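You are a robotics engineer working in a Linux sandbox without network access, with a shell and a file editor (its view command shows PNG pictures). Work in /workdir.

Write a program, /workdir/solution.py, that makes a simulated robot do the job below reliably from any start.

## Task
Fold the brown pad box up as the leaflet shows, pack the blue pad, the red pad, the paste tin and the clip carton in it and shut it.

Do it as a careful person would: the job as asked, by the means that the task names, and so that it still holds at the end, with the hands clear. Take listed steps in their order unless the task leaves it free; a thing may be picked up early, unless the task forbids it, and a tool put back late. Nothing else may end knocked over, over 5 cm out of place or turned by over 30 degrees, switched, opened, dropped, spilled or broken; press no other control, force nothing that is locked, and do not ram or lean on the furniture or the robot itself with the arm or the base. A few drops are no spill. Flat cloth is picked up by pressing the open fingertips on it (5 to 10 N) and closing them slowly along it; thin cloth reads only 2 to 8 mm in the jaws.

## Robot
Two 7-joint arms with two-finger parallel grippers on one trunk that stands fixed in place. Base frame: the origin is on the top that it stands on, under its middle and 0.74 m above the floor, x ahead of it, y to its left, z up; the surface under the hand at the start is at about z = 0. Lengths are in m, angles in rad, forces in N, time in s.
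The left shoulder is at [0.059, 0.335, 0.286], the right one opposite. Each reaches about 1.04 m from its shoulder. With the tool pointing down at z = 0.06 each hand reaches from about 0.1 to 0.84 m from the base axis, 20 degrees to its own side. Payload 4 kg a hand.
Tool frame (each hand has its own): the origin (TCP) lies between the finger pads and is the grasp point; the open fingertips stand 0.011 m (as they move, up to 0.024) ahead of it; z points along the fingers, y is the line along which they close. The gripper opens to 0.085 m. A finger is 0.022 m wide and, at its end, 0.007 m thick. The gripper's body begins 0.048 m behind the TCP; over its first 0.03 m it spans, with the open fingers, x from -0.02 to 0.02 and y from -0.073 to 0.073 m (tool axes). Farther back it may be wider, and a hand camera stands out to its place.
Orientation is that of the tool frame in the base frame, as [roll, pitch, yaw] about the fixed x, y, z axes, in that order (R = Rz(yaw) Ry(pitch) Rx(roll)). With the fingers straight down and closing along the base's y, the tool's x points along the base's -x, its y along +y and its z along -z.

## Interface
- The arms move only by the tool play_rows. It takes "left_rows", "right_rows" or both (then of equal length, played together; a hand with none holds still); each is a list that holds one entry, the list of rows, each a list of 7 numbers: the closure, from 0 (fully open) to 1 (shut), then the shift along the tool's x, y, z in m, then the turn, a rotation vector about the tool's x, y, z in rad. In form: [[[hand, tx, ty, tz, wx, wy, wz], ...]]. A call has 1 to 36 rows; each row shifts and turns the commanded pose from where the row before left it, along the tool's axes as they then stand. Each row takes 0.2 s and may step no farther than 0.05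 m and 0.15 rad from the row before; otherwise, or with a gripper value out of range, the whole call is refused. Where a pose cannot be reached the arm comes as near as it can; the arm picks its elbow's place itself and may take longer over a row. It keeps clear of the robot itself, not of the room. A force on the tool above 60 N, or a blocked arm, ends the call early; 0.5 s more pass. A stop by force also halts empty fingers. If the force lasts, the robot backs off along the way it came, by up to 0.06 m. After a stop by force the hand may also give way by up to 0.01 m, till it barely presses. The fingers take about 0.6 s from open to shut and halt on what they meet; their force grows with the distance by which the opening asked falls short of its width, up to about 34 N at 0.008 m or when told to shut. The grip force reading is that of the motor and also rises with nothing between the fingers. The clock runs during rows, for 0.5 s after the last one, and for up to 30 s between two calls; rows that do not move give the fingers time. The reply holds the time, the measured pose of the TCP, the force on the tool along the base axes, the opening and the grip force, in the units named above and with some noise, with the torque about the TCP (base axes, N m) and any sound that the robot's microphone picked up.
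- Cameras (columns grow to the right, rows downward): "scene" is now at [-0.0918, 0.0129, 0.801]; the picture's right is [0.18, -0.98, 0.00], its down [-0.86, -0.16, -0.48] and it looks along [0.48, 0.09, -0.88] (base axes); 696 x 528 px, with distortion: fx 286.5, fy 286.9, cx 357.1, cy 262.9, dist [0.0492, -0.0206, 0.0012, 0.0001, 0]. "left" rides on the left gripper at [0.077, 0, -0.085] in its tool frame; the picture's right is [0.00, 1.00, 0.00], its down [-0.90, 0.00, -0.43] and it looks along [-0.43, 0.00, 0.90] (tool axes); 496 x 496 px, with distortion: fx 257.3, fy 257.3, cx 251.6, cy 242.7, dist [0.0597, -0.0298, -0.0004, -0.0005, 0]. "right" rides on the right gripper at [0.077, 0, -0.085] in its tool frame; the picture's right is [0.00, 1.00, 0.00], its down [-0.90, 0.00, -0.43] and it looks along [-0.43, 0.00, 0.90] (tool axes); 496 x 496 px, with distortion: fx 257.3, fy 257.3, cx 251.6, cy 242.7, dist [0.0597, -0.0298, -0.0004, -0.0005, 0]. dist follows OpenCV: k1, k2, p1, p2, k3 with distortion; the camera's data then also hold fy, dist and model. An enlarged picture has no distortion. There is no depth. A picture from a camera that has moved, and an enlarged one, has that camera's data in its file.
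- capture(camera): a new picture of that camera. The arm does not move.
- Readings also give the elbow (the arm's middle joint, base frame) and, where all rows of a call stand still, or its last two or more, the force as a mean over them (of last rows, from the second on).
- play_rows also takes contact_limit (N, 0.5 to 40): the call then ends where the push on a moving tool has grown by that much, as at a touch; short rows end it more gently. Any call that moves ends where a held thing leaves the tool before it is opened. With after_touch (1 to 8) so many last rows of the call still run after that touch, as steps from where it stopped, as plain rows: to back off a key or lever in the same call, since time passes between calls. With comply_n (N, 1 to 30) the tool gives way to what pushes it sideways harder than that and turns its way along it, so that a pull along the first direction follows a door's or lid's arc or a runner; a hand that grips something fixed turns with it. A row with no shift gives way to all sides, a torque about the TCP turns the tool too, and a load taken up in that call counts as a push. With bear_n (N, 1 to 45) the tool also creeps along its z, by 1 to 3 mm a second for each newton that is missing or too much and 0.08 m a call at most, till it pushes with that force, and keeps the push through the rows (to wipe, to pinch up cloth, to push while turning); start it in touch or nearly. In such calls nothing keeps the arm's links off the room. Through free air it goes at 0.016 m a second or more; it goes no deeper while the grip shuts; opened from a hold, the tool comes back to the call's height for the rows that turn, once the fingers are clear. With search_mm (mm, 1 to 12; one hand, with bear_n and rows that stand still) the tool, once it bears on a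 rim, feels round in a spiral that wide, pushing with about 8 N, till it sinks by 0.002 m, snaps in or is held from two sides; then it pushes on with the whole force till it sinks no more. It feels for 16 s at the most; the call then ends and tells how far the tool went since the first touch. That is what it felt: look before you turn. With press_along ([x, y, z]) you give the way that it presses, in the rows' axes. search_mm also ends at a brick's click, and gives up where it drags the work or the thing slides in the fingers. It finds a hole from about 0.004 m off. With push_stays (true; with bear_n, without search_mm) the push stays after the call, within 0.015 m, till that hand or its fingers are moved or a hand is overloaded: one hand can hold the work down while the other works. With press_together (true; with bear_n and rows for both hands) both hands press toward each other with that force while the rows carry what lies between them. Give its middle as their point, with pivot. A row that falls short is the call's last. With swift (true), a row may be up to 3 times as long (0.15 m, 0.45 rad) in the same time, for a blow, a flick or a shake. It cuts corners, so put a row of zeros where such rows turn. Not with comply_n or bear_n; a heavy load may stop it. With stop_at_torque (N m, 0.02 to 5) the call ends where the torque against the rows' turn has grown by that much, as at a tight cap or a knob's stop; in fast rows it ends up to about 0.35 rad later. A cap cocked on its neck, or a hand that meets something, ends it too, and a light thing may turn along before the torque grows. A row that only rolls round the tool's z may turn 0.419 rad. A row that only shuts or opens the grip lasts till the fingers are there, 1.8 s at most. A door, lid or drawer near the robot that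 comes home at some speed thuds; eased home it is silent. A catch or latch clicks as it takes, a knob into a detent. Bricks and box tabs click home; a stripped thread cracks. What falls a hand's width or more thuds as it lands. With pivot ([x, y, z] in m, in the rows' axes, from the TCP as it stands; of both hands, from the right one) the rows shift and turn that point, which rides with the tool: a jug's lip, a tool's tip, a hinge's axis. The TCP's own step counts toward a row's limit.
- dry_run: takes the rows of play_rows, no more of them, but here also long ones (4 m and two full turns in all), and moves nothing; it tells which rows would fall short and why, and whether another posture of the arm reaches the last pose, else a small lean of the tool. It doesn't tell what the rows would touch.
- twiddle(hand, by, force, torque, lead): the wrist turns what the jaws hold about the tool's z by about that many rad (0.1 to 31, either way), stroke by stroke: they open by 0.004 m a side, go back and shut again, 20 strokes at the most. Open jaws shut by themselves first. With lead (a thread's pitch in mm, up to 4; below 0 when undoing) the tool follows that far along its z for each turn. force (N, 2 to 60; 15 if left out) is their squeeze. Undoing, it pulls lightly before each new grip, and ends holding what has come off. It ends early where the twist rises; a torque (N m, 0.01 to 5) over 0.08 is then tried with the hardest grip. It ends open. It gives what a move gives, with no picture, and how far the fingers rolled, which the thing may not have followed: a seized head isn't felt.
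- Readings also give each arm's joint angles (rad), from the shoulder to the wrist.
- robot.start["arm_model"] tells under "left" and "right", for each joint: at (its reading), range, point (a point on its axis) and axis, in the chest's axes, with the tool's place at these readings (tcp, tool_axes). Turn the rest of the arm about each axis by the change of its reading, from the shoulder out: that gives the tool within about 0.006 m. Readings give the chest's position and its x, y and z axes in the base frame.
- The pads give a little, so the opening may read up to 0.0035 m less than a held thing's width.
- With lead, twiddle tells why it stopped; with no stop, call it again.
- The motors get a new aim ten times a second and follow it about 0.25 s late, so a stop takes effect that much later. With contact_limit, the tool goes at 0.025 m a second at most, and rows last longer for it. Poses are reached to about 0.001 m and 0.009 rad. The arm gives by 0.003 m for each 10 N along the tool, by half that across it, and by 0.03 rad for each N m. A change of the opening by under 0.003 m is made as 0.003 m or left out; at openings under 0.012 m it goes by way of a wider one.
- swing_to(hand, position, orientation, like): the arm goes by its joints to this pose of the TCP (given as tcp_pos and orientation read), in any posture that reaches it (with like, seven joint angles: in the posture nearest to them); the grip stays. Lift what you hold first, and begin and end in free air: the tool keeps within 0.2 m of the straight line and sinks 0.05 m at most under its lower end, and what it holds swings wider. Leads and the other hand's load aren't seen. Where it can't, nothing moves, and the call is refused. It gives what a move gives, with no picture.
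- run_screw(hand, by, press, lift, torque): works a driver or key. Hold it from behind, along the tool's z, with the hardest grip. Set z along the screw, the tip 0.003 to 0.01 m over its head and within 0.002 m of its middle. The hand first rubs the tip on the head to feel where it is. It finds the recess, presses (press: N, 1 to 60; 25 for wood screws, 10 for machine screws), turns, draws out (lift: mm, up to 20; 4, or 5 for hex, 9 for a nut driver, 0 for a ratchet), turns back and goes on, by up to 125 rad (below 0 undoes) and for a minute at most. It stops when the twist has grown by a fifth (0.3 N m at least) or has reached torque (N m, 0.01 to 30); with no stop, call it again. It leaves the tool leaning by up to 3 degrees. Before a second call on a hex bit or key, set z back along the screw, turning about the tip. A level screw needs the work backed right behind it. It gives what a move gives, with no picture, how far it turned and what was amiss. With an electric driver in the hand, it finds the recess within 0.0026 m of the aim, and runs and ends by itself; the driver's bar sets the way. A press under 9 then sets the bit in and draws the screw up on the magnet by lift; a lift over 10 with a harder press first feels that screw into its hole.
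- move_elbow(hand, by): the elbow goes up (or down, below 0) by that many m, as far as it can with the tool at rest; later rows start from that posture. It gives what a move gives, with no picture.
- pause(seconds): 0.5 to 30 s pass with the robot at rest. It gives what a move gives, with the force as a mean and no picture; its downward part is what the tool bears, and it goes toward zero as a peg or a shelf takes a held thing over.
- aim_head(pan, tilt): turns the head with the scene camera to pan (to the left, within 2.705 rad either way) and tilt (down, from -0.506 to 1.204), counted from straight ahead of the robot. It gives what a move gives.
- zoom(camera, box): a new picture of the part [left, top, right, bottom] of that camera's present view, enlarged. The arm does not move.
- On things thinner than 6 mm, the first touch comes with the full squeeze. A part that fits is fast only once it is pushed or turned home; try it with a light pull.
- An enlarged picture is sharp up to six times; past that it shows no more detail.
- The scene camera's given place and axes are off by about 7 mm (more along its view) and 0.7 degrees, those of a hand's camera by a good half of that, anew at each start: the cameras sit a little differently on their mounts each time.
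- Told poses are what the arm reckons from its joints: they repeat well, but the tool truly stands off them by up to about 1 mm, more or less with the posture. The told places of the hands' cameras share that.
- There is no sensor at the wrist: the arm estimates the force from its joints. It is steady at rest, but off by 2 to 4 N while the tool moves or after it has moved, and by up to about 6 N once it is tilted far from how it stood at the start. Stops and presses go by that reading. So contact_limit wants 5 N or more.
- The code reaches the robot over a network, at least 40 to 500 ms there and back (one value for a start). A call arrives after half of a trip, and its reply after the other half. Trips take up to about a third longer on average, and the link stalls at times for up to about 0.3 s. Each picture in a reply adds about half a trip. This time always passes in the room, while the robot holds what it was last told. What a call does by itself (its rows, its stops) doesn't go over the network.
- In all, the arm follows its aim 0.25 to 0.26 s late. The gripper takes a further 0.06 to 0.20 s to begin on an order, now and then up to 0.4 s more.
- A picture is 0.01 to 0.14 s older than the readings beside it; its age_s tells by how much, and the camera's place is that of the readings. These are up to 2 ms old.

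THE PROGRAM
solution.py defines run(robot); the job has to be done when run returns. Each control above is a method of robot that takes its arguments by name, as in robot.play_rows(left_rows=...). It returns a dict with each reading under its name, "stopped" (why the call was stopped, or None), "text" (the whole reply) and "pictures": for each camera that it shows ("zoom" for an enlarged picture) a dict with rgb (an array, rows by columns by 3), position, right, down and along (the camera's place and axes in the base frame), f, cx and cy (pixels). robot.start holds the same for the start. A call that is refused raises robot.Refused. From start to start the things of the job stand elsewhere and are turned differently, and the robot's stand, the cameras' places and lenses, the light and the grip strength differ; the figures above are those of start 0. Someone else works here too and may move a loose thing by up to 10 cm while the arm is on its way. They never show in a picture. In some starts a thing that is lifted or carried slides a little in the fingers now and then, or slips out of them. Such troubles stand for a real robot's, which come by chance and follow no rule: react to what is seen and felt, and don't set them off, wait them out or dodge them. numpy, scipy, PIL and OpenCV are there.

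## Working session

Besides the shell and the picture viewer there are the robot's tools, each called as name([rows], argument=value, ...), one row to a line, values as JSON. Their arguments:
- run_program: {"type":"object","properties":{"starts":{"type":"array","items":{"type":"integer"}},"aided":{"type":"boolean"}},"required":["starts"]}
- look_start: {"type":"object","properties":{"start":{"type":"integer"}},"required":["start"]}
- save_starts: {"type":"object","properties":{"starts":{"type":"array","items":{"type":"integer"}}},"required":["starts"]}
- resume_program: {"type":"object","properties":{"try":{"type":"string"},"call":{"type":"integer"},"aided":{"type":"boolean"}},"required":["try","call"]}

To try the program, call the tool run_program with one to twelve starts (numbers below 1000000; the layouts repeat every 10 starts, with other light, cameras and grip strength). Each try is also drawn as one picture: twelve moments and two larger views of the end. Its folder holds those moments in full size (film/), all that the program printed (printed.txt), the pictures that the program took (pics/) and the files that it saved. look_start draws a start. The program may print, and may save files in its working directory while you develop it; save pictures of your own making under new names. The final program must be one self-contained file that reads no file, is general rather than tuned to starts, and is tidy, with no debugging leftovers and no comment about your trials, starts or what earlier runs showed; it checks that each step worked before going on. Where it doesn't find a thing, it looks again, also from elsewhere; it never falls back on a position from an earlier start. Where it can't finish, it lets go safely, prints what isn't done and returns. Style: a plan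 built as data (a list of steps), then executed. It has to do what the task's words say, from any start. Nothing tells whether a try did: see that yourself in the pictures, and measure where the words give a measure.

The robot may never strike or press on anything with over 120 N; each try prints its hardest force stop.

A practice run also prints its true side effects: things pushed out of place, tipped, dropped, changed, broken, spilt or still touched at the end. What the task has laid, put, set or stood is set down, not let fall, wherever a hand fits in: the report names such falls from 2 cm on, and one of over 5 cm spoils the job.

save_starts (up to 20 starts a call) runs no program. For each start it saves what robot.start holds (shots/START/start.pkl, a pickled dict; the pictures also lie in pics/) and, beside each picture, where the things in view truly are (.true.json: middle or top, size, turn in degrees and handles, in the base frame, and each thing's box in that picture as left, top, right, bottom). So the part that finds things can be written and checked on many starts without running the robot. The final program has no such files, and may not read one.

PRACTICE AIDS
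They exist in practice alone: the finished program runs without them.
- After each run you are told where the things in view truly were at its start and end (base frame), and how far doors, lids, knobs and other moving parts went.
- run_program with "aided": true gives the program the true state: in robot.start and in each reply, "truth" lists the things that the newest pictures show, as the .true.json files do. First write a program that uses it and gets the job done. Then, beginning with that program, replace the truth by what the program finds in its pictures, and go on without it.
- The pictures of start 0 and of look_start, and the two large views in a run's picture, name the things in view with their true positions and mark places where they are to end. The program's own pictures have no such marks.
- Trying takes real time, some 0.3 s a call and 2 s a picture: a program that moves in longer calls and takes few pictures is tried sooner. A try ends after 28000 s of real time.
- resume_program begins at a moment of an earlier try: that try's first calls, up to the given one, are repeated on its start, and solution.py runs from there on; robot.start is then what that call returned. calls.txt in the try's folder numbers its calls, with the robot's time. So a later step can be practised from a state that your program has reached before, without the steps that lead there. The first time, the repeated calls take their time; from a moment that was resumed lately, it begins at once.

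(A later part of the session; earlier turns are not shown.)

run_program(starts=[211,212,213,214,215,216])

```text
start 211: the program ran to its end; ended at 1095 s after 633 calls; force stops 0; side effects: none; picture: runs/094_start211/film.png
truly, at the start (base frame, m): brown pad box middle [0.333, -0.024, 0.002], turned 72.0 degrees; blue pad middle [0.421, 0.281, 0.021], turned 91.0 degrees; brown pad box inside top [0.332, -0.023, 0.003], turned 72.0 degrees; red pad middle [0.344, 0.281, 0.021], turned 86.0 degrees; paste tin middle [0.265, 0.282, 0.023], turned 97.0 degrees; clip carton middle [0.19, 0.283, 0.023], turned 93.0 degrees; brown pad box right side middle [0.376, 0.11, 0.002], turned to 0.0 degrees (shut 90.0, open 0.0); brown pad box front wall middle [0.415, -0.05, 0.002], turned to -0.0 degrees (shut 90.0, open 0.0); brown pad box right front ear middle [0.46, 0.083, 0.002], turned to -0.0 degrees (shut 90.0, open 0.0); brown pad box wall top middle [0.439, -0.058, 0.002], turned to -0.0 degrees (shut 90.0, open 0.0); brown pad box back wall middle [0.252, 0.002, 0.002], turned to -0.0 degrees (shut 90.0, open 0.0); brown pad box inner wall middle [0.462, -0.065, 0.002], turned to -0.0 degrees (shut 90.0, open 0.0); brown pad box right back ear middle [0.295, 0.136, 0.002], turned to 0.0 degrees (shut 90.0, open 0.0); brown pad box lid middle [0.175, 0.027, 0.002], turned to -0.0 degrees (shut 90.0, open 0.0); brown pad box right lid wing middle [0.212, 0.152, 0.002], turned to 0.0 degrees (shut 90.0, open 0.0); brown pad box left side middle [0.291, -0.158, 0.002], turned to 0.0 degrees (shut 90.0, open 0.0)
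truly, at the end (base frame, m): brown pad box middle [0.39, -0.204, 0.002], turned 46.0 degrees; brown pad box inside top [0.389, -0.203, 0.003], turned 46.0 degrees; brown pad box left front ear middle [0.37, -0.312, 0.023], turned to 89.5 degrees (shut 90.0, open 0.0); brown pad box wall top middle [0.434, -0.246, 0.045], turned to 81.4 degrees (shut 90.0, open 0.0); brown pad box left lid wing middle [0.309, -0.282, 0.03], turned to 97.1 degrees (shut 90.0, open 0.0); brown pad box left side middle [0.308, -0.29, 0.023], turned to 89.7 degrees (shut 90.0, open 0.0); brown pad box lid flap middle [0.428, -0.24, 0.029], turned to 87.2 degrees (shut 90.0, open 0.0); brown pad box front wall middle [0.437, -0.248, 0.023], turned to 89.4 degrees (shut 90.0, open 0.0); brown pad box inner wall middle [0.431, -0.244, 0.025], turned to 97.6 degrees (shut 90.0, open 0.0); brown pad box lid middle [0.385, -0.199, 0.046], turned to 92.0 degrees (shut 90.0, open 0.0); brown pad box back wall middle [0.343, -0.159, 0.023], turned to 87.0 degrees (shut 90.0, open 0.0); brown pad box right lid wing middle [0.465, -0.12, 0.03], turned to 96.8 degrees (shut 90.0, open 0.0); brown pad box right side middle [0.473, -0.118, 0.023], turned to 88.9 degrees (shut 90.0, open 0.0); brown pad box left back ear middle [0.281, -0.23, 0.023], turned to 89.3 degrees (shut 90.0, open 0.0); pad kit board middle [0.305, 0.282, 0.006], turned 89.0 degrees; beige shorts middle [0.222, -0.629, 0.036], its own corners (two of the hem, then the upper outer ends) [[0.272, -0.641, 0.001], [0.266, -0.524, 0.001], [0.156, -0.511, 0.004], [0.134, -0.66, 0.002]], the middle of its top edge [0.202, -0.553, 0.001], 17% lying open
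truly, parts that move: brown pad box right side turns from 90 (shut) to 0 (open) degrees: 0 at the start, 0 to 151.8 on the way, 88.9 at the end; brown pad box front wall turns from 90 (shut) to 0 (open) degrees: -0 at the start, -0.1 to 93.4 on the way, 89.4 at the end; brown pad box right front ear turns from 90 (shut) to 0 (open) degrees: -0 at the start, -46 to 154.9 on the way, 89.5 at the end; brown pad box wall top turns from 90 (shut) to 0 (open) degrees: -0 at the start, -0.1 to 119 on the way, 81.4 at the end; brown pad box back wall turns from 90 (shut) to 0 (open) degrees: -0 at the start, -0.2 to 90.6 on the way, 87 at the end; brown pad box inner wall turns from 90 (shut) to 0 (open) degrees: -0 at the start, -7.3 to 108.9 on the way, 97.6 at the end; brown pad box right back ear turns from 90 (shut) to 0 (open) degrees: 0 at the start, -45.9 to 161.2 on the way, 89.4 at the end; brown pad box lid turns from 90 (shut) to 0 (open) degrees: -0 at the start, -3.3 to 92 on the way, 92 at the end
Done: fold the left side up
Done: fold the right side up
Done: turn the left front ear in
Done: turn the right front ear in
Done: turn the left back ear in
Done: turn the right back ear in
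Done: crease the top of the front wall
Done: raise the front wall
Done: roll it over the ears till its tabs sit in the slots
Done: fold the left wing of the lid up
Done: fold the right wing of the lid up
Done: fold the tuck of the lid up
Done: raise the back wall
Done: pack the blue pad
Done: pack the red pad
Done: pack the paste tin
Done: pack the clip carton
Done: shut the lid

start 212: the program ran to its end; ended at 1374 s after 675 calls; force stops 0; side effects: none; picture: runs/094_start212/film.png
truly, at the start (base frame, m): brown pad box middle [0.294, -0.037, 0.002], turned 79.0 degrees; blue pad middle [0.418, 0.28, 0.021], turned 90.0 degrees; brown pad box inside top [0.293, -0.037, 0.003], turned 79.0 degrees; red pad middle [0.341, 0.283, 0.021], turned 85.0 degrees; paste tin middle [0.261, 0.285, 0.023], turned 96.0 degrees; clip carton middle [0.186, 0.288, 0.023], turned 92.0 degrees; brown pad box front wall middle [0.379, -0.053, 0.002], turned to -0.0 degrees (shut 90.0, open 0.0); brown pad box wall top middle [0.403, -0.058, 0.002], turned to -0.0 degrees (shut 90.0, open 0.0); brown pad box right front ear middle [0.407, 0.085, 0.002], turned to -0.0 degrees (shut 90.0, open 0.0); brown pad box inner wall middle [0.427, -0.062, 0.002], turned to -0.0 degrees (shut 90.0, open 0.0); brown pad box right side middle [0.32, 0.101, 0.002], turned to 0.0 degrees (shut 90.0, open 0.0); brown pad box back wall middle [0.21, -0.021, 0.002], turned to -0.0 degrees (shut 90.0, open 0.0); brown pad box right back ear middle [0.237, 0.117, 0.002], turned to 0.0 degrees (shut 90.0, open 0.0); brown pad box left front ear middle [0.355, -0.191, 0.002], turned to -0.0 degrees (shut 90.0, open 0.0); brown pad box left side middle [0.268, -0.175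, 0.002], turned to 0.0 degrees (shut 90.0, open 0.0); brown pad box lid middle [0.131, -0.006, 0.002], turned to -0.0 degrees (shut 90.0, open 0.0)
truly, at the end (base frame, m): brown pad box middle [0.394, -0.206, 0.002], turned 45.0 degrees; brown pad box inside top [0.393, -0.204, 0.003], turned 45.0 degrees; brown pad box left front ear middle [0.373, -0.314, 0.023], turned to 89.5 degrees (shut 90.0, open 0.0); brown pad box wall top middle [0.438, -0.248, 0.045], turned to 80.9 degrees (shut 90.0, open 0.0); brown pad box left lid wing middle [0.312, -0.283, 0.031], turned to 97.6 degrees (shut 90.0, open 0.0); brown pad box left side middle [0.31, -0.29, 0.023], turned to 89.5 degrees (shut 90.0, open 0.0); brown pad box lid flap middle [0.432, -0.243, 0.031], turned to 87.7 degrees (shut 90.0, open 0.0); brown pad box front wall middle [0.44, -0.251, 0.023], turned to 89.4 degrees (shut 90.0, open 0.0); brown pad box inner wall middle [0.435, -0.246, 0.025], turned to 98.0 degrees (shut 90.0, open 0.0); pad kit board middle [0.301, 0.284, 0.006], turned 88.0 degrees; brown pad box lid middle [0.389, -0.2, 0.046], turned to 91.4 degrees (shut 90.0, open 0.0); brown pad box left back ear middle [0.284, -0.23, 0.023], turned to 89.3 degrees (shut 90.0, open 0.0); beige shorts middle [0.222, -0.629, 0.036], its own corners (two of the hem, then the upper outer ends) [[0.272, -0.641, 0.001], [0.266, -0.524, 0.001], [0.156, -0.511, 0.004], [0.134, -0.66, 0.002]], the middle of its top edge [0.202, -0.553, 0.001], 17% lying open; brown pad box right lid wing middle [0.47, -0.123, 0.031], turned to 99.2 degrees (shut 90.0, open 0.0); brown pad box right side middle [0.478, -0.121, 0.023], turned to 89.7 degrees (shut 90.0, open 0.0); brown pad box back wall middle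 [0.348, -0.16, 0.023], turned to 86.9 degrees (shut 90.0, open 0.0)
truly, parts that move: brown pad box front wall turns from 90 (shut) to 0 (open) degrees: -0 at the start, -0 to 92.6 on the way, 89.4 at the end; brown pad box wall top turns from 90 (shut) to 0 (open) degrees: -0 at the start, -0.1 to 119.4 on the way, 80.9 at the end; brown pad box right front ear turns from 90 (shut) to 0 (open) degrees: -0 at the start, -71.5 to 145.3 on the way, 89.5 at the end; brown pad box inner wall turns from 90 (shut) to 0 (open) degrees: -0 at the start, -6.4 to 109.1 on the way, 98 at the end; brown pad box right side turns from 90 (shut) to 0 (open) degrees: 0 at the start, 0 to 158.9 on the way, 89.7 at the end; brown pad box back wall turns from 90 (shut) to 0 (open) degrees: -0 at the start, -0.2 to 90.6 on the way, 86.9 at the end; brown pad box right back ear turns from 90 (shut) to 0 (open) degrees: 0 at the start, -71.5 to 161.4 on the way, 89.3 at the end; brown pad box left front ear turns from 90 (shut) to 0 (open) degrees: -0 at the start, -60.9 to 148.3 on the way, 89.5 at the end
Done: fold the left side up
Done: fold the right side up
Done: turn the left front ear in
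Done: turn the right front ear in
Done: turn the left back ear in
Done: turn the right back ear in
Done: crease the top of the front wall
Done: raise the front wall
Done: roll it over the ears till its tabs sit in the slots
Done: fold the left wing of the lid up
Done: fold the right wing of the lid up
Done: fold the tuck of the lid up
Done: raise the back wall
Done: pack the blue pad
Done: pack the red pad
Done: pack the paste tin
Done: pack the clip carton
Done: shut the lid

start 213: the program ran to its end; ended at 2500 s after 1168 calls; force stops 0; side effects: none; picture: runs/094_start213/film.png
truly, at the start (base frame, m): brown pad box middle [0.077, -0.127, 0.002], turned 51.0 degrees; blue pad middle [0.344, -0.049, 0.021], turned 51.0 degrees; brown pad box inside top [0.075, -0.126, 0.003], turned 51.0 degrees; red pad middle [0.286, 0.001, 0.021], turned 46.0 degrees; paste tin middle [0.226, 0.053, 0.023], turned 57.0 degrees; clip carton middle [0.169, 0.102, 0.023], turned 53.0 degrees; pad kit board middle [0.256, 0.027, 0.006], turned 49.0 degrees; brown pad box right front ear middle [0.233, -0.073, 0.002], turned to -0.0 degrees (shut 90.0, open 0.0); brown pad box right side middle [0.165, -0.018, 0.002], turned to 0.0 degrees (shut 90.0, open 0.0)
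truly, at the end (base frame, m): brown pad box middle [-0.159, -0.181, 0.002], turned 121.0 degrees; brown pad box inside top [-0.161, -0.181, 0.003], turned 121.0 degrees; beige shorts middle [-0.429, -0.531, 0.036], its own corners (two of the hem, then the upper outer ends) [[-0.403, -0.575, 0.001], [-0.327, -0.49, 0.001], [-0.392, -0.401, 0.004], [-0.513, -0.491, 0.002]], the middle of its top edge [-0.39, -0.464, 0.001], 17% lying open; pad kit board middle [0.256, 0.027, 0.006], turned 49.0 degrees; brown pad box wall top middle [-0.107, -0.149, 0.045], turned to 81.2 degrees (shut 90.0, open 0.0); brown pad box back wall middle [-0.215, -0.214, 0.023], turned to 87.2 degrees (shut 90.0, open 0.0); brown pad box left lid wing middle [-0.106, -0.278, 0.027], turned to 100.7 degrees (shut 90.0, open 0.0); brown pad box front wall middle [-0.104, -0.147, 0.023], turned to 89.4 degrees (shut 90.0, open 0.0); brown pad box inner wall middle [-0.11, -0.151, 0.025], turned to 97.7 degrees (shut 90.0, open 0.0); brown pad box left side middle [-0.098, -0.282, 0.023], turned to 89.5 degrees (shut 90.0, open 0.0); brown pad box lid flap middle [-0.114, -0.153, 0.023], turned to 84.9 degrees (shut 90.0, open 0.0); brown pad box lid middle [-0.165, -0.184, 0.043], turned to 94.7 degrees (shut 90.0, open 0.0); brown pad box right back ear middle [-0.261, -0.131, 0.023], turned to 89.4 degrees (shut 90.0, open 0.0); brown pad box right lid wing middle [-0.222, -0.087, 0.027], turned to 96.5 degrees (shut 90.0, open 0.0); brown pad box right side middle [-0.221, -0.079, 0.023], turned to 89.5 degrees (shut 90.0, open 0.0)
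truly, parts that move: brown pad box right front ear turns from 90 (shut) to 0 (open) degrees: -0 at the start, -73.8 to 145.7 on the way, 89.5 at the end; brown pad box right side turns from 90 (shut) to 0 (open) degrees: 0 at the start, 0 to 159.6 on the way, 89.5 at the end; brown pad box back wall turns from 90 (shut) to 0 (open) degrees: -0 at the start, -0.2 to 90.6 on the way, 87.2 at the end; brown pad box lid turns from 90 (shut) to 0 (open) degrees: -0 at the start, -3.4 to 94.7 on the way, 94.7 at the end; brown pad box right back ear turns from 90 (shut) to 0 (open) degrees: 0 at the start, -73.8 to 163.9 on the way, 89.4 at the end; brown pad box front wall turns from 90 (shut) to 0 (open) degrees: -0 at the start, -0.1 to 90.6 on the way, 89.4 at the end; brown pad box wall top turns from 90 (shut) to 0 (open) degrees: -0 at the start, -0 to 120.5 on the way, 81.2 at the end; brown pad box right lid wing turns from 90 (shut) to 0 (open) degrees: 0 at the start, 0 to 172 on the way, 96.5 at the end
  a fingertip caught on the bench
  a fingertip caught on the bench
  a fingertip caught on the bench
  a fingertip caught on the bench
Done: fold the left side up
Done: fold the right side up
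Done: turn the left front ear in
Done: turn the right front ear in
Done: turn the left back ear in
Done: turn the right back ear in
Done: crease the top of the front wall
Done: raise the front wall
  the inner wall did not come home
Done: roll it over the ears till its tabs sit in the slots
Done: fold the left wing of the lid up
Done: fold the right wing of the lid up
Done: fold the tuck of the lid up
Done: raise the back wall
Done: pack the blue pad
Done: pack the red pad
Done: pack the paste tin
Done: pack the clip carton
Done: shut the lid

start 214: the program ran to its end; ended at 1004 s after 641 calls; force stops 0; side effects: none; picture: runs/094_start214/film.png
truly, at the start (base frame, m): brown pad box middle [0.264, -0.018, 0.002], turned 92.0 degrees; blue pad middle [0.43, 0.238, 0.021], turned 89.0 degrees; brown pad box inside top [0.262, -0.018, 0.003], turned 92.0 degrees; red pad middle [0.353, 0.242, 0.021], turned 84.0 degrees; paste tin middle [0.274, 0.246, 0.023], turned 95.0 degrees; clip carton middle [0.199, 0.249, 0.023], turned 91.0 degrees; brown pad box wall top middle [0.374, -0.015, 0.002], turned to -0.0 degrees (shut 90.0, open 0.0); brown pad box inner wall middle [0.399, -0.014, 0.002], turned to -0.0 degrees (shut 90.0, open 0.0); brown pad box front wall middle [0.35, -0.015, 0.002], turned to -0.0 degrees (shut 90.0, open 0.0); brown pad box right front ear middle [0.347, 0.125, 0.002], turned to -0.0 degrees (shut 90.0, open 0.0); brown pad box right side middle [0.259, 0.122, 0.002], turned to 0.0 degrees (shut 90.0, open 0.0); brown pad box left front ear middle [0.356, -0.156, 0.002], turned to -0.0 degrees (shut 90.0, open 0.0); pad kit board middle [0.314, 0.244, 0.006], turned 87.0 degrees; brown pad box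 back wall middle [0.178, -0.021, 0.002], turned to -0.0 degrees (shut 90.0, open 0.0); brown pad box right back ear middle [0.174, 0.119, 0.002], turned to 0.0 degrees (shut 90.0, open 0.0); brown pad box left side middle [0.268, -0.159, 0.002], turned to 0.0 degrees (shut 90.0, open 0.0)
truly, at the end (base frame, m): brown pad box middle [0.388, -0.203, 0.002], turned 45.0 degrees; brown pad box inside top [0.387, -0.202, 0.003], turned 45.0 degrees; brown pad box left front ear middle [0.367, -0.311, 0.023], turned to 89.5 degrees (shut 90.0, open 0.0); brown pad box wall top middle [0.432, -0.246, 0.045], turned to 81.4 degrees (shut 90.0, open 0.0); pad kit board middle [0.314, 0.244, 0.006], turned 87.0 degrees; brown pad box left lid wing middle [0.306, -0.28, 0.029], turned to 95.4 degrees (shut 90.0, open 0.0); brown pad box left side middle [0.304, -0.288, 0.023], turned to 89.6 degrees (shut 90.0, open 0.0); brown pad box lid flap middle [0.426, -0.24, 0.028], turned to 86.9 degrees (shut 90.0, open 0.0); brown pad box front wall middle [0.434, -0.249, 0.023], turned to 89.4 degrees (shut 90.0, open 0.0); brown pad box inner wall middle [0.429, -0.244, 0.025], turned to 97.6 degrees (shut 90.0, open 0.0); brown pad box lid middle [0.383, -0.198, 0.045], turned to 92.4 degrees (shut 90.0, open 0.0); brown pad box left back ear middle [0.278, -0.227, 0.023], turned to 89.3 degrees (shut 90.0, open 0.0); brown pad box right lid wing middle [0.465, -0.12, 0.029], turned to 95.8 degrees (shut 90.0, open 0.0); beige shorts middle [0.222, -0.629, 0.036], its own corners (two of the hem, then the upper outer ends) [[0.272, -0.641, 0.001], [0.266, -0.524, 0.001], [0.156, -0.511, 0.004], [0.134, -0.66, 0.002]], the middle of its top edge [0.202, -0.553, 0.001], 17%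 lying open; brown pad box right side middle [0.473, -0.119, 0.023], turned to 89.4 degrees (shut 90.0, open 0.0); brown pad box back wall middle [0.342, -0.157, 0.023], turned to 87.0 degrees (shut 90.0, open 0.0)
truly, parts that move: brown pad box wall top turns from 90 (shut) to 0 (open) degrees: -0 at the start, -0.1 to 123.8 on the way, 81.4 at the end; brown pad box inner wall turns from 90 (shut) to 0 (open) degrees: -0 at the start, -6.5 to 109.6 on the way, 97.6 at the end; brown pad box front wall turns from 90 (shut) to 0 (open) degrees: -0 at the start, -0.1 to 92.1 on the way, 89.4 at the end; brown pad box right front ear turns from 90 (shut) to 0 (open) degrees: -0 at the start, -71 to 152.8 on the way, 89.5 at the end; brown pad box right side turns from 90 (shut) to 0 (open) degrees: 0 at the start, 0 to 159 on the way, 89.4 at the end; brown pad box left front ear turns from 90 (shut) to 0 (open) degrees: -0 at the start, -60.9 to 145.9 on the way, 89.5 at the end; brown pad box back wall turns from 90 (shut) to 0 (open) degrees: -0 at the start, -0.2 to 90.6 on the way, 87 at the end; brown pad box right back ear turns from 90 (shut) to 0 (open) degrees: 0 at the start, -71 to 164.4 on the way, 89.3 at the end
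  a fingertip caught on the bench
Done: fold the left side up
Done: fold the right side up
Done: turn the left front ear in
Done: turn the right front ear in
Done: turn the left back ear in
Done: turn the right back ear in
Done: crease the top of the front wall
Done: raise the front wall
Done: roll it over the ears till its tabs sit in the slots
Done: fold the left wing of the lid up
Done: fold the right wing of the lid up
Done: fold the tuck of the lid up
Done: raise the back wall
Done: pack the blue pad
Done: pack the red pad
Done: pack the paste tin
Done: pack the clip carton
Done: shut the lid

start 215: the program ran to its end; ended at 1118 s after 752 calls; force stops 0; side effects: none; picture: runs/094_start215/film.png
truly, at the start (base frame, m): brown pad box middle [0.047, -0.164, 0.002], turned 45.0 degrees; blue pad middle [0.316, -0.062, 0.021], turned 41.0 degrees; brown pad box inside top [0.046, -0.163, 0.003], turned 45.0 degrees; red pad middle [0.268, -0.002, 0.021], turned 36.0 degrees; paste tin middle [0.218, 0.059, 0.023], turned 47.0 degrees; clip carton middle [0.171, 0.118, 0.023], turned 43.0 degrees; pad kit board middle [0.243, 0.028, 0.006], turned 39.0 degrees; brown pad box right front ear middle [0.209, -0.127, 0.002], turned to -0.0 degrees (shut 90.0, open 0.0); brown pad box right side middle [0.147, -0.065, 0.002], turned to 0.0 degrees (shut 90.0, open 0.0); brown pad box right back ear middle [0.087, -0.005, 0.002], turned to 0.0 degrees (shut 90.0, open 0.0); brown pad box wall top middle [0.125, -0.243, 0.002], turned to -0.0 degrees (shut 90.0, open 0.0); brown pad box front wall middle [0.108, -0.225, 0.002], turned to -0.0 degrees (shut 90.0, open 0.0); brown pad box inner wall middle [0.143, -0.26, 0.002],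 turned to -0.0 degrees (shut 90.0, open 0.0); brown pad box right lid wing middle [0.021, 0.048, 0.002], turned to 0.0 degrees (shut 90.0, open 0.0)
truly, at the end (base frame, m): brown pad box middle [-0.175, -0.224, 0.002], turned 90.0 degrees; brown pad box inside top [-0.176, -0.224, 0.003], turned 90.0 degrees; beige shorts middle [-0.429, -0.531, 0.036], its own corners (two of the hem, then the upper outer ends) [[-0.403, -0.575, 0.001], [-0.323, -0.488, 0.001], [-0.392, -0.401, 0.004], [-0.513, -0.491, 0.002]], the middle of its top edge [-0.39, -0.464, 0.001], 17% lying open; pad kit board middle [0.243, 0.028, 0.006], turned 39.0 degrees; brown pad box left lid wing middle [-0.179, -0.338, 0.027], turned to 94.5 degrees (shut 90.0, open 0.0); brown pad box left side middle [-0.174, -0.344, 0.023], turned to 89.3 degrees (shut 90.0, open 0.0); brown pad box right front ear middle [-0.114, -0.132, 0.023], turned to 89.5 degrees (shut 90.0, open 0.0); brown pad box wall top middle [-0.113, -0.224, 0.045], turned to 81.6 degrees (shut 90.0, open 0.0); brown pad box front wall middle [-0.11, -0.224, 0.023], turned to 89.4 degrees (shut 90.0, open 0.0); brown pad box lid middle [-0.182, -0.225, 0.043], turned to 94.2 degrees (shut 90.0, open 0.0); brown pad box right side middle [-0.175, -0.105, 0.023], turned to 89.3 degrees (shut 90.0, open 0.0); brown pad box inner wall middle [-0.117, -0.224, 0.025], turned to 97.5 degrees (shut 90.0, open 0.0); brown pad box right lid wing middle [-0.18, -0.111, 0.027], turned to 94.0 degrees (shut 90.0, open 0.0); brown pad box lid flap middle [-0.122, -0.224, 0.024], turned to 85.3 degrees (shut 90.0, open 0.0); brown pad box back wall middle [-0.24, -0.225, 0.023], turned to 87.1 degrees (shut 90.0, open 0.0)
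truly, parts that move: brown pad box right front ear turns from 90 (shut) to 0 (open) degrees: -0 at the start, -71.3 to 143.5 on the way, 89.5 at the end; brown pad box right side turns from 90 (shut) to 0 (open) degrees: 0 at the start, 0 to 159.1 on the way, 89.3 at the end; brown pad box right back ear turns from 90 (shut) to 0 (open) degrees: 0 at the start, -71.3 to 162.9 on the way, 89.4 at the end; brown pad box wall top turns from 90 (shut) to 0 (open) degrees: -0 at the start, -0 to 122.4 on the way, 81.6 at the end; brown pad box front wall turns from 90 (shut) to 0 (open) degrees: -0 at the start, -0.1 to 93.1 on the way, 89.4 at the end; brown pad box inner wall turns from 90 (shut) to 0 (open) degrees: -0 at the start, -6 to 108.8 on the way, 97.5 at the end; brown pad box right lid wing turns from 90 (shut) to 0 (open) degrees: 0 at the start, 0 to 172 on the way, 94 at the end; brown pad box back wall turns from 90 (shut) to 0 (open) degrees: -0 at the start, -0.2 to 90.6 on the way, 87.1 at the end
Done: fold the left side up
Done: fold the right side up
Done: turn the left front ear in
Done: turn the right front ear in
Done: turn the left back ear in
Done: turn the right back ear in
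Done: crease the top of the front wall
Done: raise the front wall
Done: roll it over the ears till its tabs sit in the slots
Done: fold the left wing of the lid up
Done: fold the right wing of the lid up
Done: fold the tuck of the lid up
Done: raise the back wall
Done: pack the blue pad
Done: pack the red pad
Done: pack the paste tin
Done: pack the clip carton
Done: shut the lid

start 216: the program ran to its end; ended at 927 s after 644 calls; force stops 0; side effects: none; picture: runs/094_start216/film.png
truly, at the start (base frame, m): brown pad box middle [0.272, -0.043, 0.002], turned 106.0 degrees; blue pad middle [0.43, 0.229, 0.021], turned 88.0 degrees; brown pad box inside top [0.271, -0.043, 0.003], turned 106.0 degrees; red pad middle [0.353, 0.234, 0.021], turned 83.0 degrees; paste tin middle [0.274, 0.239, 0.023], turned 94.0 degrees; clip carton middle [0.199, 0.243, 0.023], turned 90.0 degrees; brown pad box wall top middle [0.379, -0.012, 0.002], turned to -0.0 degrees (shut 90.0, open 0.0); brown pad box front wall middle [0.355, -0.019, 0.002], turned to -0.0 degrees (shut 90.0, open 0.0); brown pad box inner wall middle [0.402, -0.005, 0.002], turned to -0.0 degrees (shut 90.0, open 0.0); brown pad box left front ear middle [0.396, -0.153, 0.002], turned to -0.0 degrees (shut 90.0, open 0.0); brown pad box left side middle [0.311, -0.178, 0.002], turned to 0.0 degrees (shut 90.0, open 0.0); brown pad box right front ear middle [0.317, 0.117, 0.002], turned to -0.0 degrees (shut 90.0, open 0.0); brown pad box back wall middle [0.19, -0.067, 0.002], turned to -0.0 degrees (shut 90.0, open 0.0); brown pad box right side middle [0.233, 0.092, 0.002], turned to 0.0 degrees (shut 90.0, open 0.0); brown pad box left back ear middle [0.23, -0.201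, 0.002], turned to 0.0 degrees (shut 90.0, open 0.0); brown pad box right back ear middle [0.151, 0.068, 0.002], turned to 0.0 degrees (shut 90.0, open 0.0)
truly, at the end (base frame, m): brown pad box middle [0.392, -0.209, 0.002], turned 45.0 degrees; brown pad box inside top [0.391, -0.208, 0.003], turned 45.0 degrees; brown pad box left front ear middle [0.37, -0.318, 0.023], turned to 89.5 degrees (shut 90.0, open 0.0); brown pad box wall top middle [0.435, -0.252, 0.045], turned to 80.9 degrees (shut 90.0, open 0.0); pad kit board middle [0.314, 0.236, 0.006], turned 86.0 degrees; brown pad box left lid wing middle [0.309, -0.287, 0.031], turned to 94.3 degrees (shut 90.0, open 0.0); brown pad box lid flap middle [0.429, -0.247, 0.032], turned to 88.0 degrees (shut 90.0, open 0.0); brown pad box left side middle [0.308, -0.294, 0.023], turned to 89.0 degrees (shut 90.0, open 0.0); brown pad box front wall middle [0.437, -0.255, 0.023], turned to 89.4 degrees (shut 90.0, open 0.0); brown pad box inner wall middle [0.432, -0.25, 0.025], turned to 98.1 degrees (shut 90.0, open 0.0); brown pad box lid middle [0.387, -0.204, 0.047], turned to 91.0 degrees (shut 90.0, open 0.0); brown pad box left back ear middle [0.282, -0.234, 0.023], turned to 89.3 degrees (shut 90.0, open 0.0); beige shorts middle [0.222, -0.629, 0.036], its own corners (two of the hem, then the upper outer ends) [[0.272, -0.641, 0.001], [0.267, -0.524, 0.001], [0.156, -0.511, 0.004], [0.134, -0.66, 0.002]], the middle of its top edge [0.202, -0.553, 0.001], 17% lying open; brown pad box right lid wing middle [0.469, -0.126, 0.031], turned to 94.7 degrees (shut 90.0, open 0.0); brown pad box right side middle [0.476, -0.125, 0.023], turned to 88.8 degrees (shut 90.0, open 0.0); brown pad box back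 wall middle [0.345, -0.163, 0.023], turned to 86.8 degrees (shut 90.0, open 0.0)
truly, parts that move: brown pad box wall top turns from 90 (shut) to 0 (open) degrees: -0 at the start, -0.1 to 120.3 on the way, 80.9 at the end; brown pad box front wall turns from 90 (shut) to 0 (open) degrees: -0 at the start, -0.1 to 92.5 on the way, 89.4 at the end; brown pad box inner wall turns from 90 (shut) to 0 (open) degrees: -0 at the start, -5.8 to 109.3 on the way, 98.1 at the end; brown pad box left front ear turns from 90 (shut) to 0 (open) degrees: -0 at the start, -60.5 to 146 on the way, 89.5 at the end; brown pad box left side turns from 90 (shut) to 0 (open) degrees: 0 at the start, 0 to 156.8 on the way, 89 at the end; brown pad box right front ear turns from 90 (shut) to 0 (open) degrees: -0 at the start, -57.2 to 157.5 on the way, 89.5 at the end; brown pad box back wall turns from 90 (shut) to 0 (open) degrees: -0 at the start, -0.2 to 90.6 on the way, 86.8 at the end; brown pad box right side turns from 90 (shut) to 0 (open) degrees: 0 at the start, 0 to 155.2 on the way, 88.8 at the end
  a fingertip caught on the bench
Done: fold the left side up
Done: fold the right side up
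Done: turn the left front ear in
Done: turn the right front ear in
Done: turn the left back ear in
Done: turn the right back ear in
Done: crease the top of the front wall
Done: raise the front wall
Done: roll it over the ears till its tabs sit in the slots
Done: fold the left wing of the lid up
Done: fold the right wing of the lid up
Done: fold the tuck of the lid up
Done: raise the back wall
Done: pack the blue pad
Done: pack the red pad
Done: pack the paste tin
Done: pack the clip carton
Done: shut the lid
```

View /workdir/runs/094_start213/film.png

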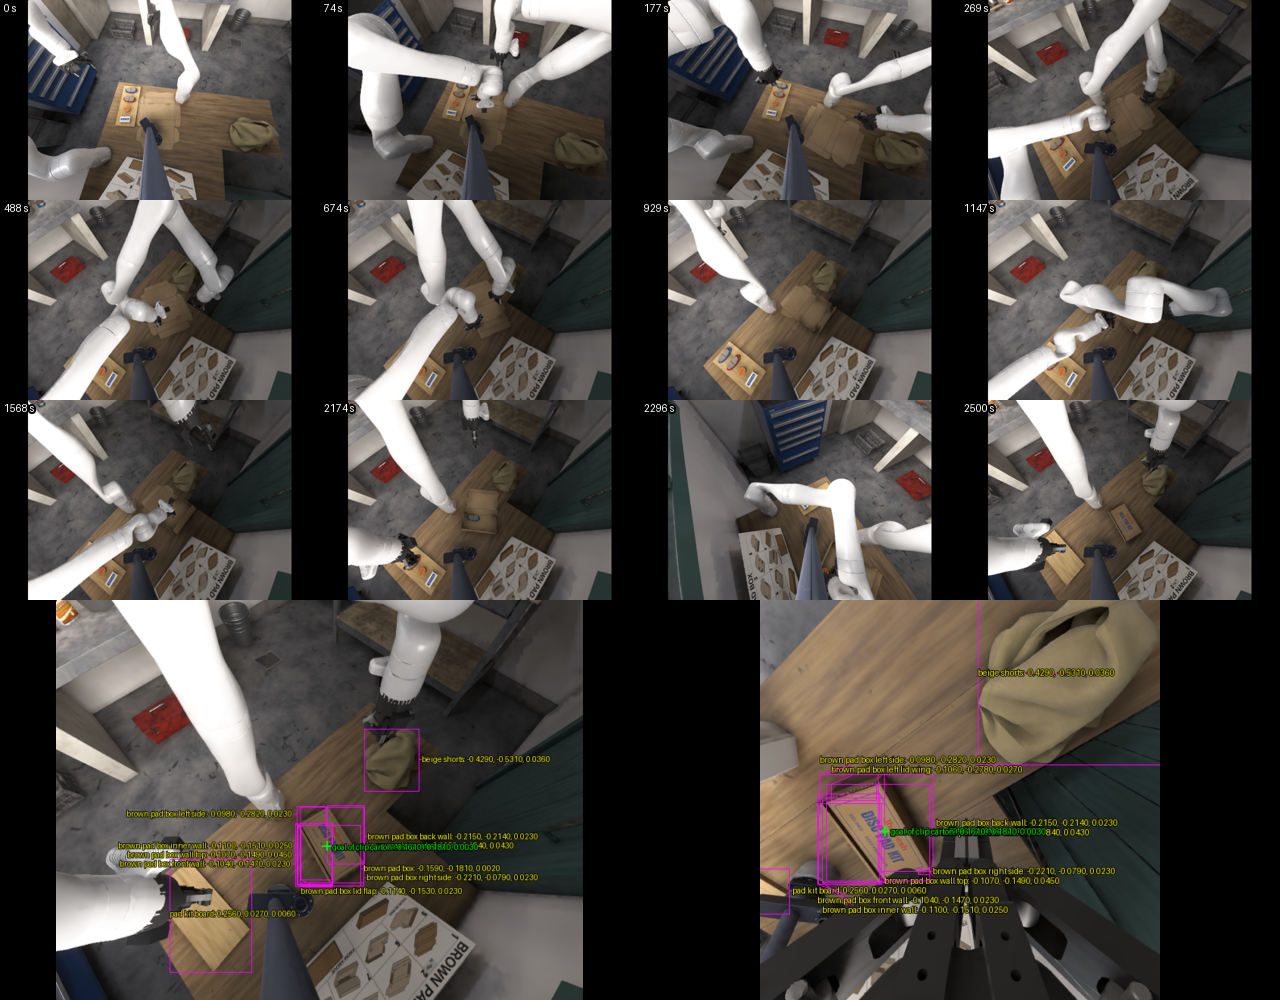

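```bash
cd /workdir; ls runs/094_start211/ runs/094_start211/film; for n in 211 212 213 214 215 216; do ls runs/094_start$n/pics/*.png | tail -8 | xargs -n1 basename | tr '\n' ' '; echo; done
```

```text
runs/094_start211/:
calls.txt
film
film.png
pics
printed.txt
solution.py

runs/094_start211/film:
00_0s.png
01_17s.png
02_58s.png
03_139s.png
04_191s.png
05_245s.png
06_353s.png
07_439s.png
08_612s.png
09_842s.png
10_938s.png
11_1095s.png
646_zoom.png 647_left.png 652_left.png 653_right.png 654_zoom.png 673_left.png 674_right.png 675_zoom.png 
692_zoom.png 693_left.png 698_left.png 699_right.png 700_zoom.png 719_left.png 720_right.png 721_zoom.png 
979_left.png 980_right.png 981_zoom.png 988_left.png 989_right.png 990_zoom.png 995_zoom.png 996_right.png 
654_zoom.png 655_left.png 660_left.png 661_right.png 662_zoom.png 681_left.png 682_right.png 683_zoom.png 
763_zoom.png 764_right.png 769_left.png 770_right.png 771_zoom.png 790_left.png 791_right.png 792_zoom.png 
656_zoom.png 657_left.png 662_left.png 663_right.png 664_zoom.png 683_left.png 684_right.png 685_zoom.png 
```

```bash
cd /workdir; cat > dev/ends.py <<'EOF'
import sys,glob
from PIL import Image, ImageDraw
run=sys.argv[1]; ds=sorted(glob.glob(f'/workdir/runs/{run}_start*'))
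S=250; im=Image.new('RGB',(S*len(ds),2*S))
for i,d in enumerate(ds):
    z=sorted(glob.glob(d+'/pics/*_zoom.png'),key=lambda f:int(f.split('/')[-1].split('_')[0]))
    for r,f in enumerate((z[-4] , z[-1])):
        p=Image.open(f).convert('RGB'); p.thumbnail((S,S)); im.paste(p,(i*S,r*S))
    ImageDraw.Draw(im).text((i*S+3,3),d.split('start')[-1],fill='yellow')
im.save('/tmp/m.png')
EOF
python3 dev/ends.py 094
```

```text
(no output)
```

View /tmp/m.png

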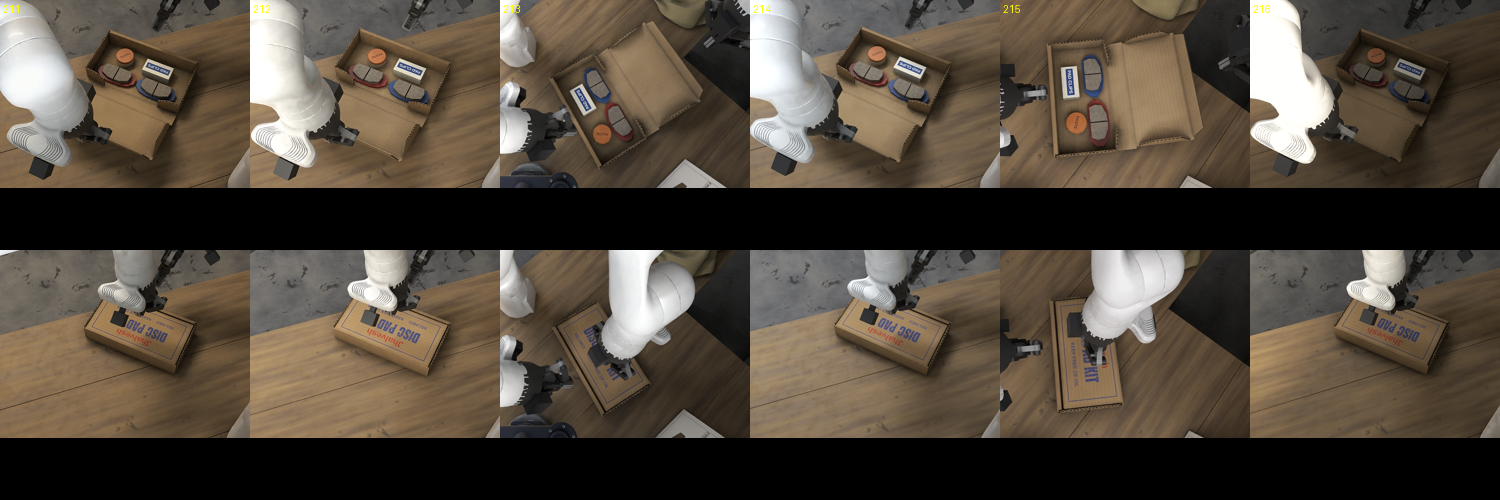

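```bash
cd /workdir; sed -n 1,30p solution.py; echo ...; grep -n "print(\|open(\|import \|truth\|time\.\|#" solution.py | cut -c1-170; awk 'length>132' solution.py | wc -l; tail -20 solution.py
```

```text
"""Fold a die-cut mailer box, pack it and shut it with two arms."""
import itertools
import re
from collections import namedtuple

import cv2
import numpy as np
from scipy import fft, ndimage
from scipy.optimize import least_squares
from scipy.spatial import ConvexHull
from scipy.spatial.transform import Rotation

# ---------------------------------------------------------------- geometry

AHEAD, LEFT, UP = np.eye(3)
HANDS = ("left", "right")
OTHER = {"left": "right", "right": "left"}
rad = np.deg2rad
norm = np.linalg.norm


class Failed(Exception):
    """A step could not be done."""


class Stuck(Failed):
    """One try at a step went wrong."""


def unit(v):
...
2:import itertools
3:import re
4:from collections import namedtuple
6:import cv2
7:import numpy as np
8:from scipy import fft, ndimage
9:from scipy.optimize import least_squares
10:from scipy.spatial import ConvexHull
11:from scipy.spatial.transform import Rotation
13:# ---------------------------------------------------------------- geometry
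100:# ---------------------------------------------------------------- the box
101:# Flat coordinates of the blank: v toward the front wall, u to the left, from the middle of the base.
196:# ---------------------------------------------------------------- the robot's shape
202:# Capsules (end, end, radius) round the camera mast with its foot, bracket and head.
307:# ---------------------------------------------------------------- the bench
327:        # Behind the robot the arms stay over the bench, for a wall may stand where it ends.
354:# ---------------------------------------------------------------- choosing how to do a stroke
462:# ---------------------------------------------------------------- moving the arms
613:        trees = [[[start]], [[goal]]]  # the ways found so far from each end
730:# ---------------------------------------------------------------- pictures
764:        self.tint = soft[..., :2] - soft[..., 1:] - np.float32(cast)  # red over green, green over blue
769:            self.brown &= rows < 0.625 + 0.7 * np.maximum(np.abs(columns - 0.5) - 0.14, 0)  # below that is the gripper
770:        sharp = blur(np.log(picture["rgb"] + np.float32(6)), 0.6)  # keeps the narrow rims of the pads
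773:        # Where red is overexposed, tints can only be compared; the level at which it is cut off differs by camera.
819:# ---------------------------------------------------------------- finding the box by its edges
1034:# ---------------------------------------------------------------- finding the things by their colours
1036:Thing = namedtuple("Thing", "at heading")  # the middle of its underside, and the direction of its length
1070:LOOKS = {  # for each way that a thing may lie: (colour, weighted points), all of which have to fit
1078:CLOSE_UP = 0.45  # the likeness to ask for where a thing is partly hidden or its height is in doubt
1124:# ---------------------------------------------------------------- finding the bench
1212:# ---------------------------------------------------------------- strokes of the fingers
1213:# Poses are worked out in the box's own frame; a Hand goes through them at the place where the box lies.
1216:STIFFNESS = np.array([1500.0, 2600.0])  # of the arm at the fingertip, level and upright, N/m
1308:    moving = ()                      # the panels that it moves
1309:    starts = ({},)                   # guesses at the folds that it finds
1310:    held = {}                        # the folds once the other hand holds the box
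1311:    stages = ()                      # the folds at each key pose
1312:    result = {}                      # the folds that it leaves
1313:    locks = {}                       # those of them that can no longer give
1314:    remedies = ()                    # strokes that prepare another try, if the first of them is called for
1315:    spots = BASE_SPOTS               # where the other hand may hold the box down
1316:    meetings = ((slice(None), -1),)  # key poses of the two hands that occur together
1318:    hold = 35                        # the push of the hand that holds, N
1319:    fair = 1.3                       # what it costs where there is plenty of room
1320:    slack = 15                       # by how many degrees a fold may fall short
1409:    easing = (35, 60), (1, 0.6)  # the share of the push along the flap that is kept at these angles
1495:        # The flap stays a little raised, so the tip can now come under it; the box may have slid along with the helper.
1659:    # (v, z) of the outer fingertip, outward lean, opening
1688:        # The tabs rub hard on the base, so the arm helps the jaws by pulling away from the hand that holds.
1699:        # Without the click of its tabs the inner wall springs back, and would hang on a finger.
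1710:class Reopen(Stroke):
1714:    starts = {}, {"back": 52, "lid": 44}, {"back": 30, "lid": 25}  # such a lid sinks back by and by
1717:    path = [(0.06, 0.068), (-0.06, 0.075), (-0.12, 0.075), (-0.17, 0.05), (-0.195, 0.02), (-0.195, -0.001)]  # (v, z)
1751:    remedies = Reopen(), TuckCrease(back=7, lid=10)
1752:    limp = False  # whether the lid has been folded before, so that it gives sooner than the back wall
1805:        # The tip starts low, so that it draws the lid up: the least push toward the hinge would buckle it.
1810:            # A tip that works its way outward on the lid draws the wall along by friction.
1842:    # (lid, tuck, how far the tip is sent into the card)
1886:# ---------------------------------------------------------------- sliding the box and carrying things
1975:TRAY = np.array([[-0.0675, -0.1135], [0.0475, 0.1135]])  # (v, u) of the floor on which the lid's flaps do not come down
1979:def footprint(name, thing):
2020:        return self.room(footprint(self.name, thing), packed) > -0.002
2026:        shape = np.vstack([footprint(self.name, Thing(np.zeros(3), np.pi / 2)), fingers])
2076:        neighbours = np.vstack([footprint(name, other) for name, other in things.items() if name != self.name]) * [1, 1, 0]
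2163:# ---------------------------------------------------------------- the job
2209:    # ------------------------------------------------------------ looking
2333:    # ------------------------------------------------------------ choosing
2431:    # ------------------------------------------------------------ doing
2497:            print(f"  {trouble}")
2625:            print("Done:", remaining.pop(0)[0])
2626:    except Exception as trouble:  # whatever it is, the hands are still taken away
2627:        print(f"Stopped: {trouble}")
2628:        print("Not done:", "; ".join(name for name, _ in remaining))
0

    def leave(self):
        """Take the hands away from the work."""
        self.rig.rise(*HANDS)
        if self.rig.bench:
            self.stand_clear()


def run(robot):
    job = Job(robot)
    remaining = list(PLAN)
    try:
        job.prepare()
        while remaining:
            job.do(remaining[0][1])
            print("Done:", remaining.pop(0)[0])
    except Exception as trouble:  # whatever it is, the hands are still taken away
        print(f"Stopped: {trouble}")
        print("Not done:", "; ".join(name for name, _ in remaining))
    job.leave()
```

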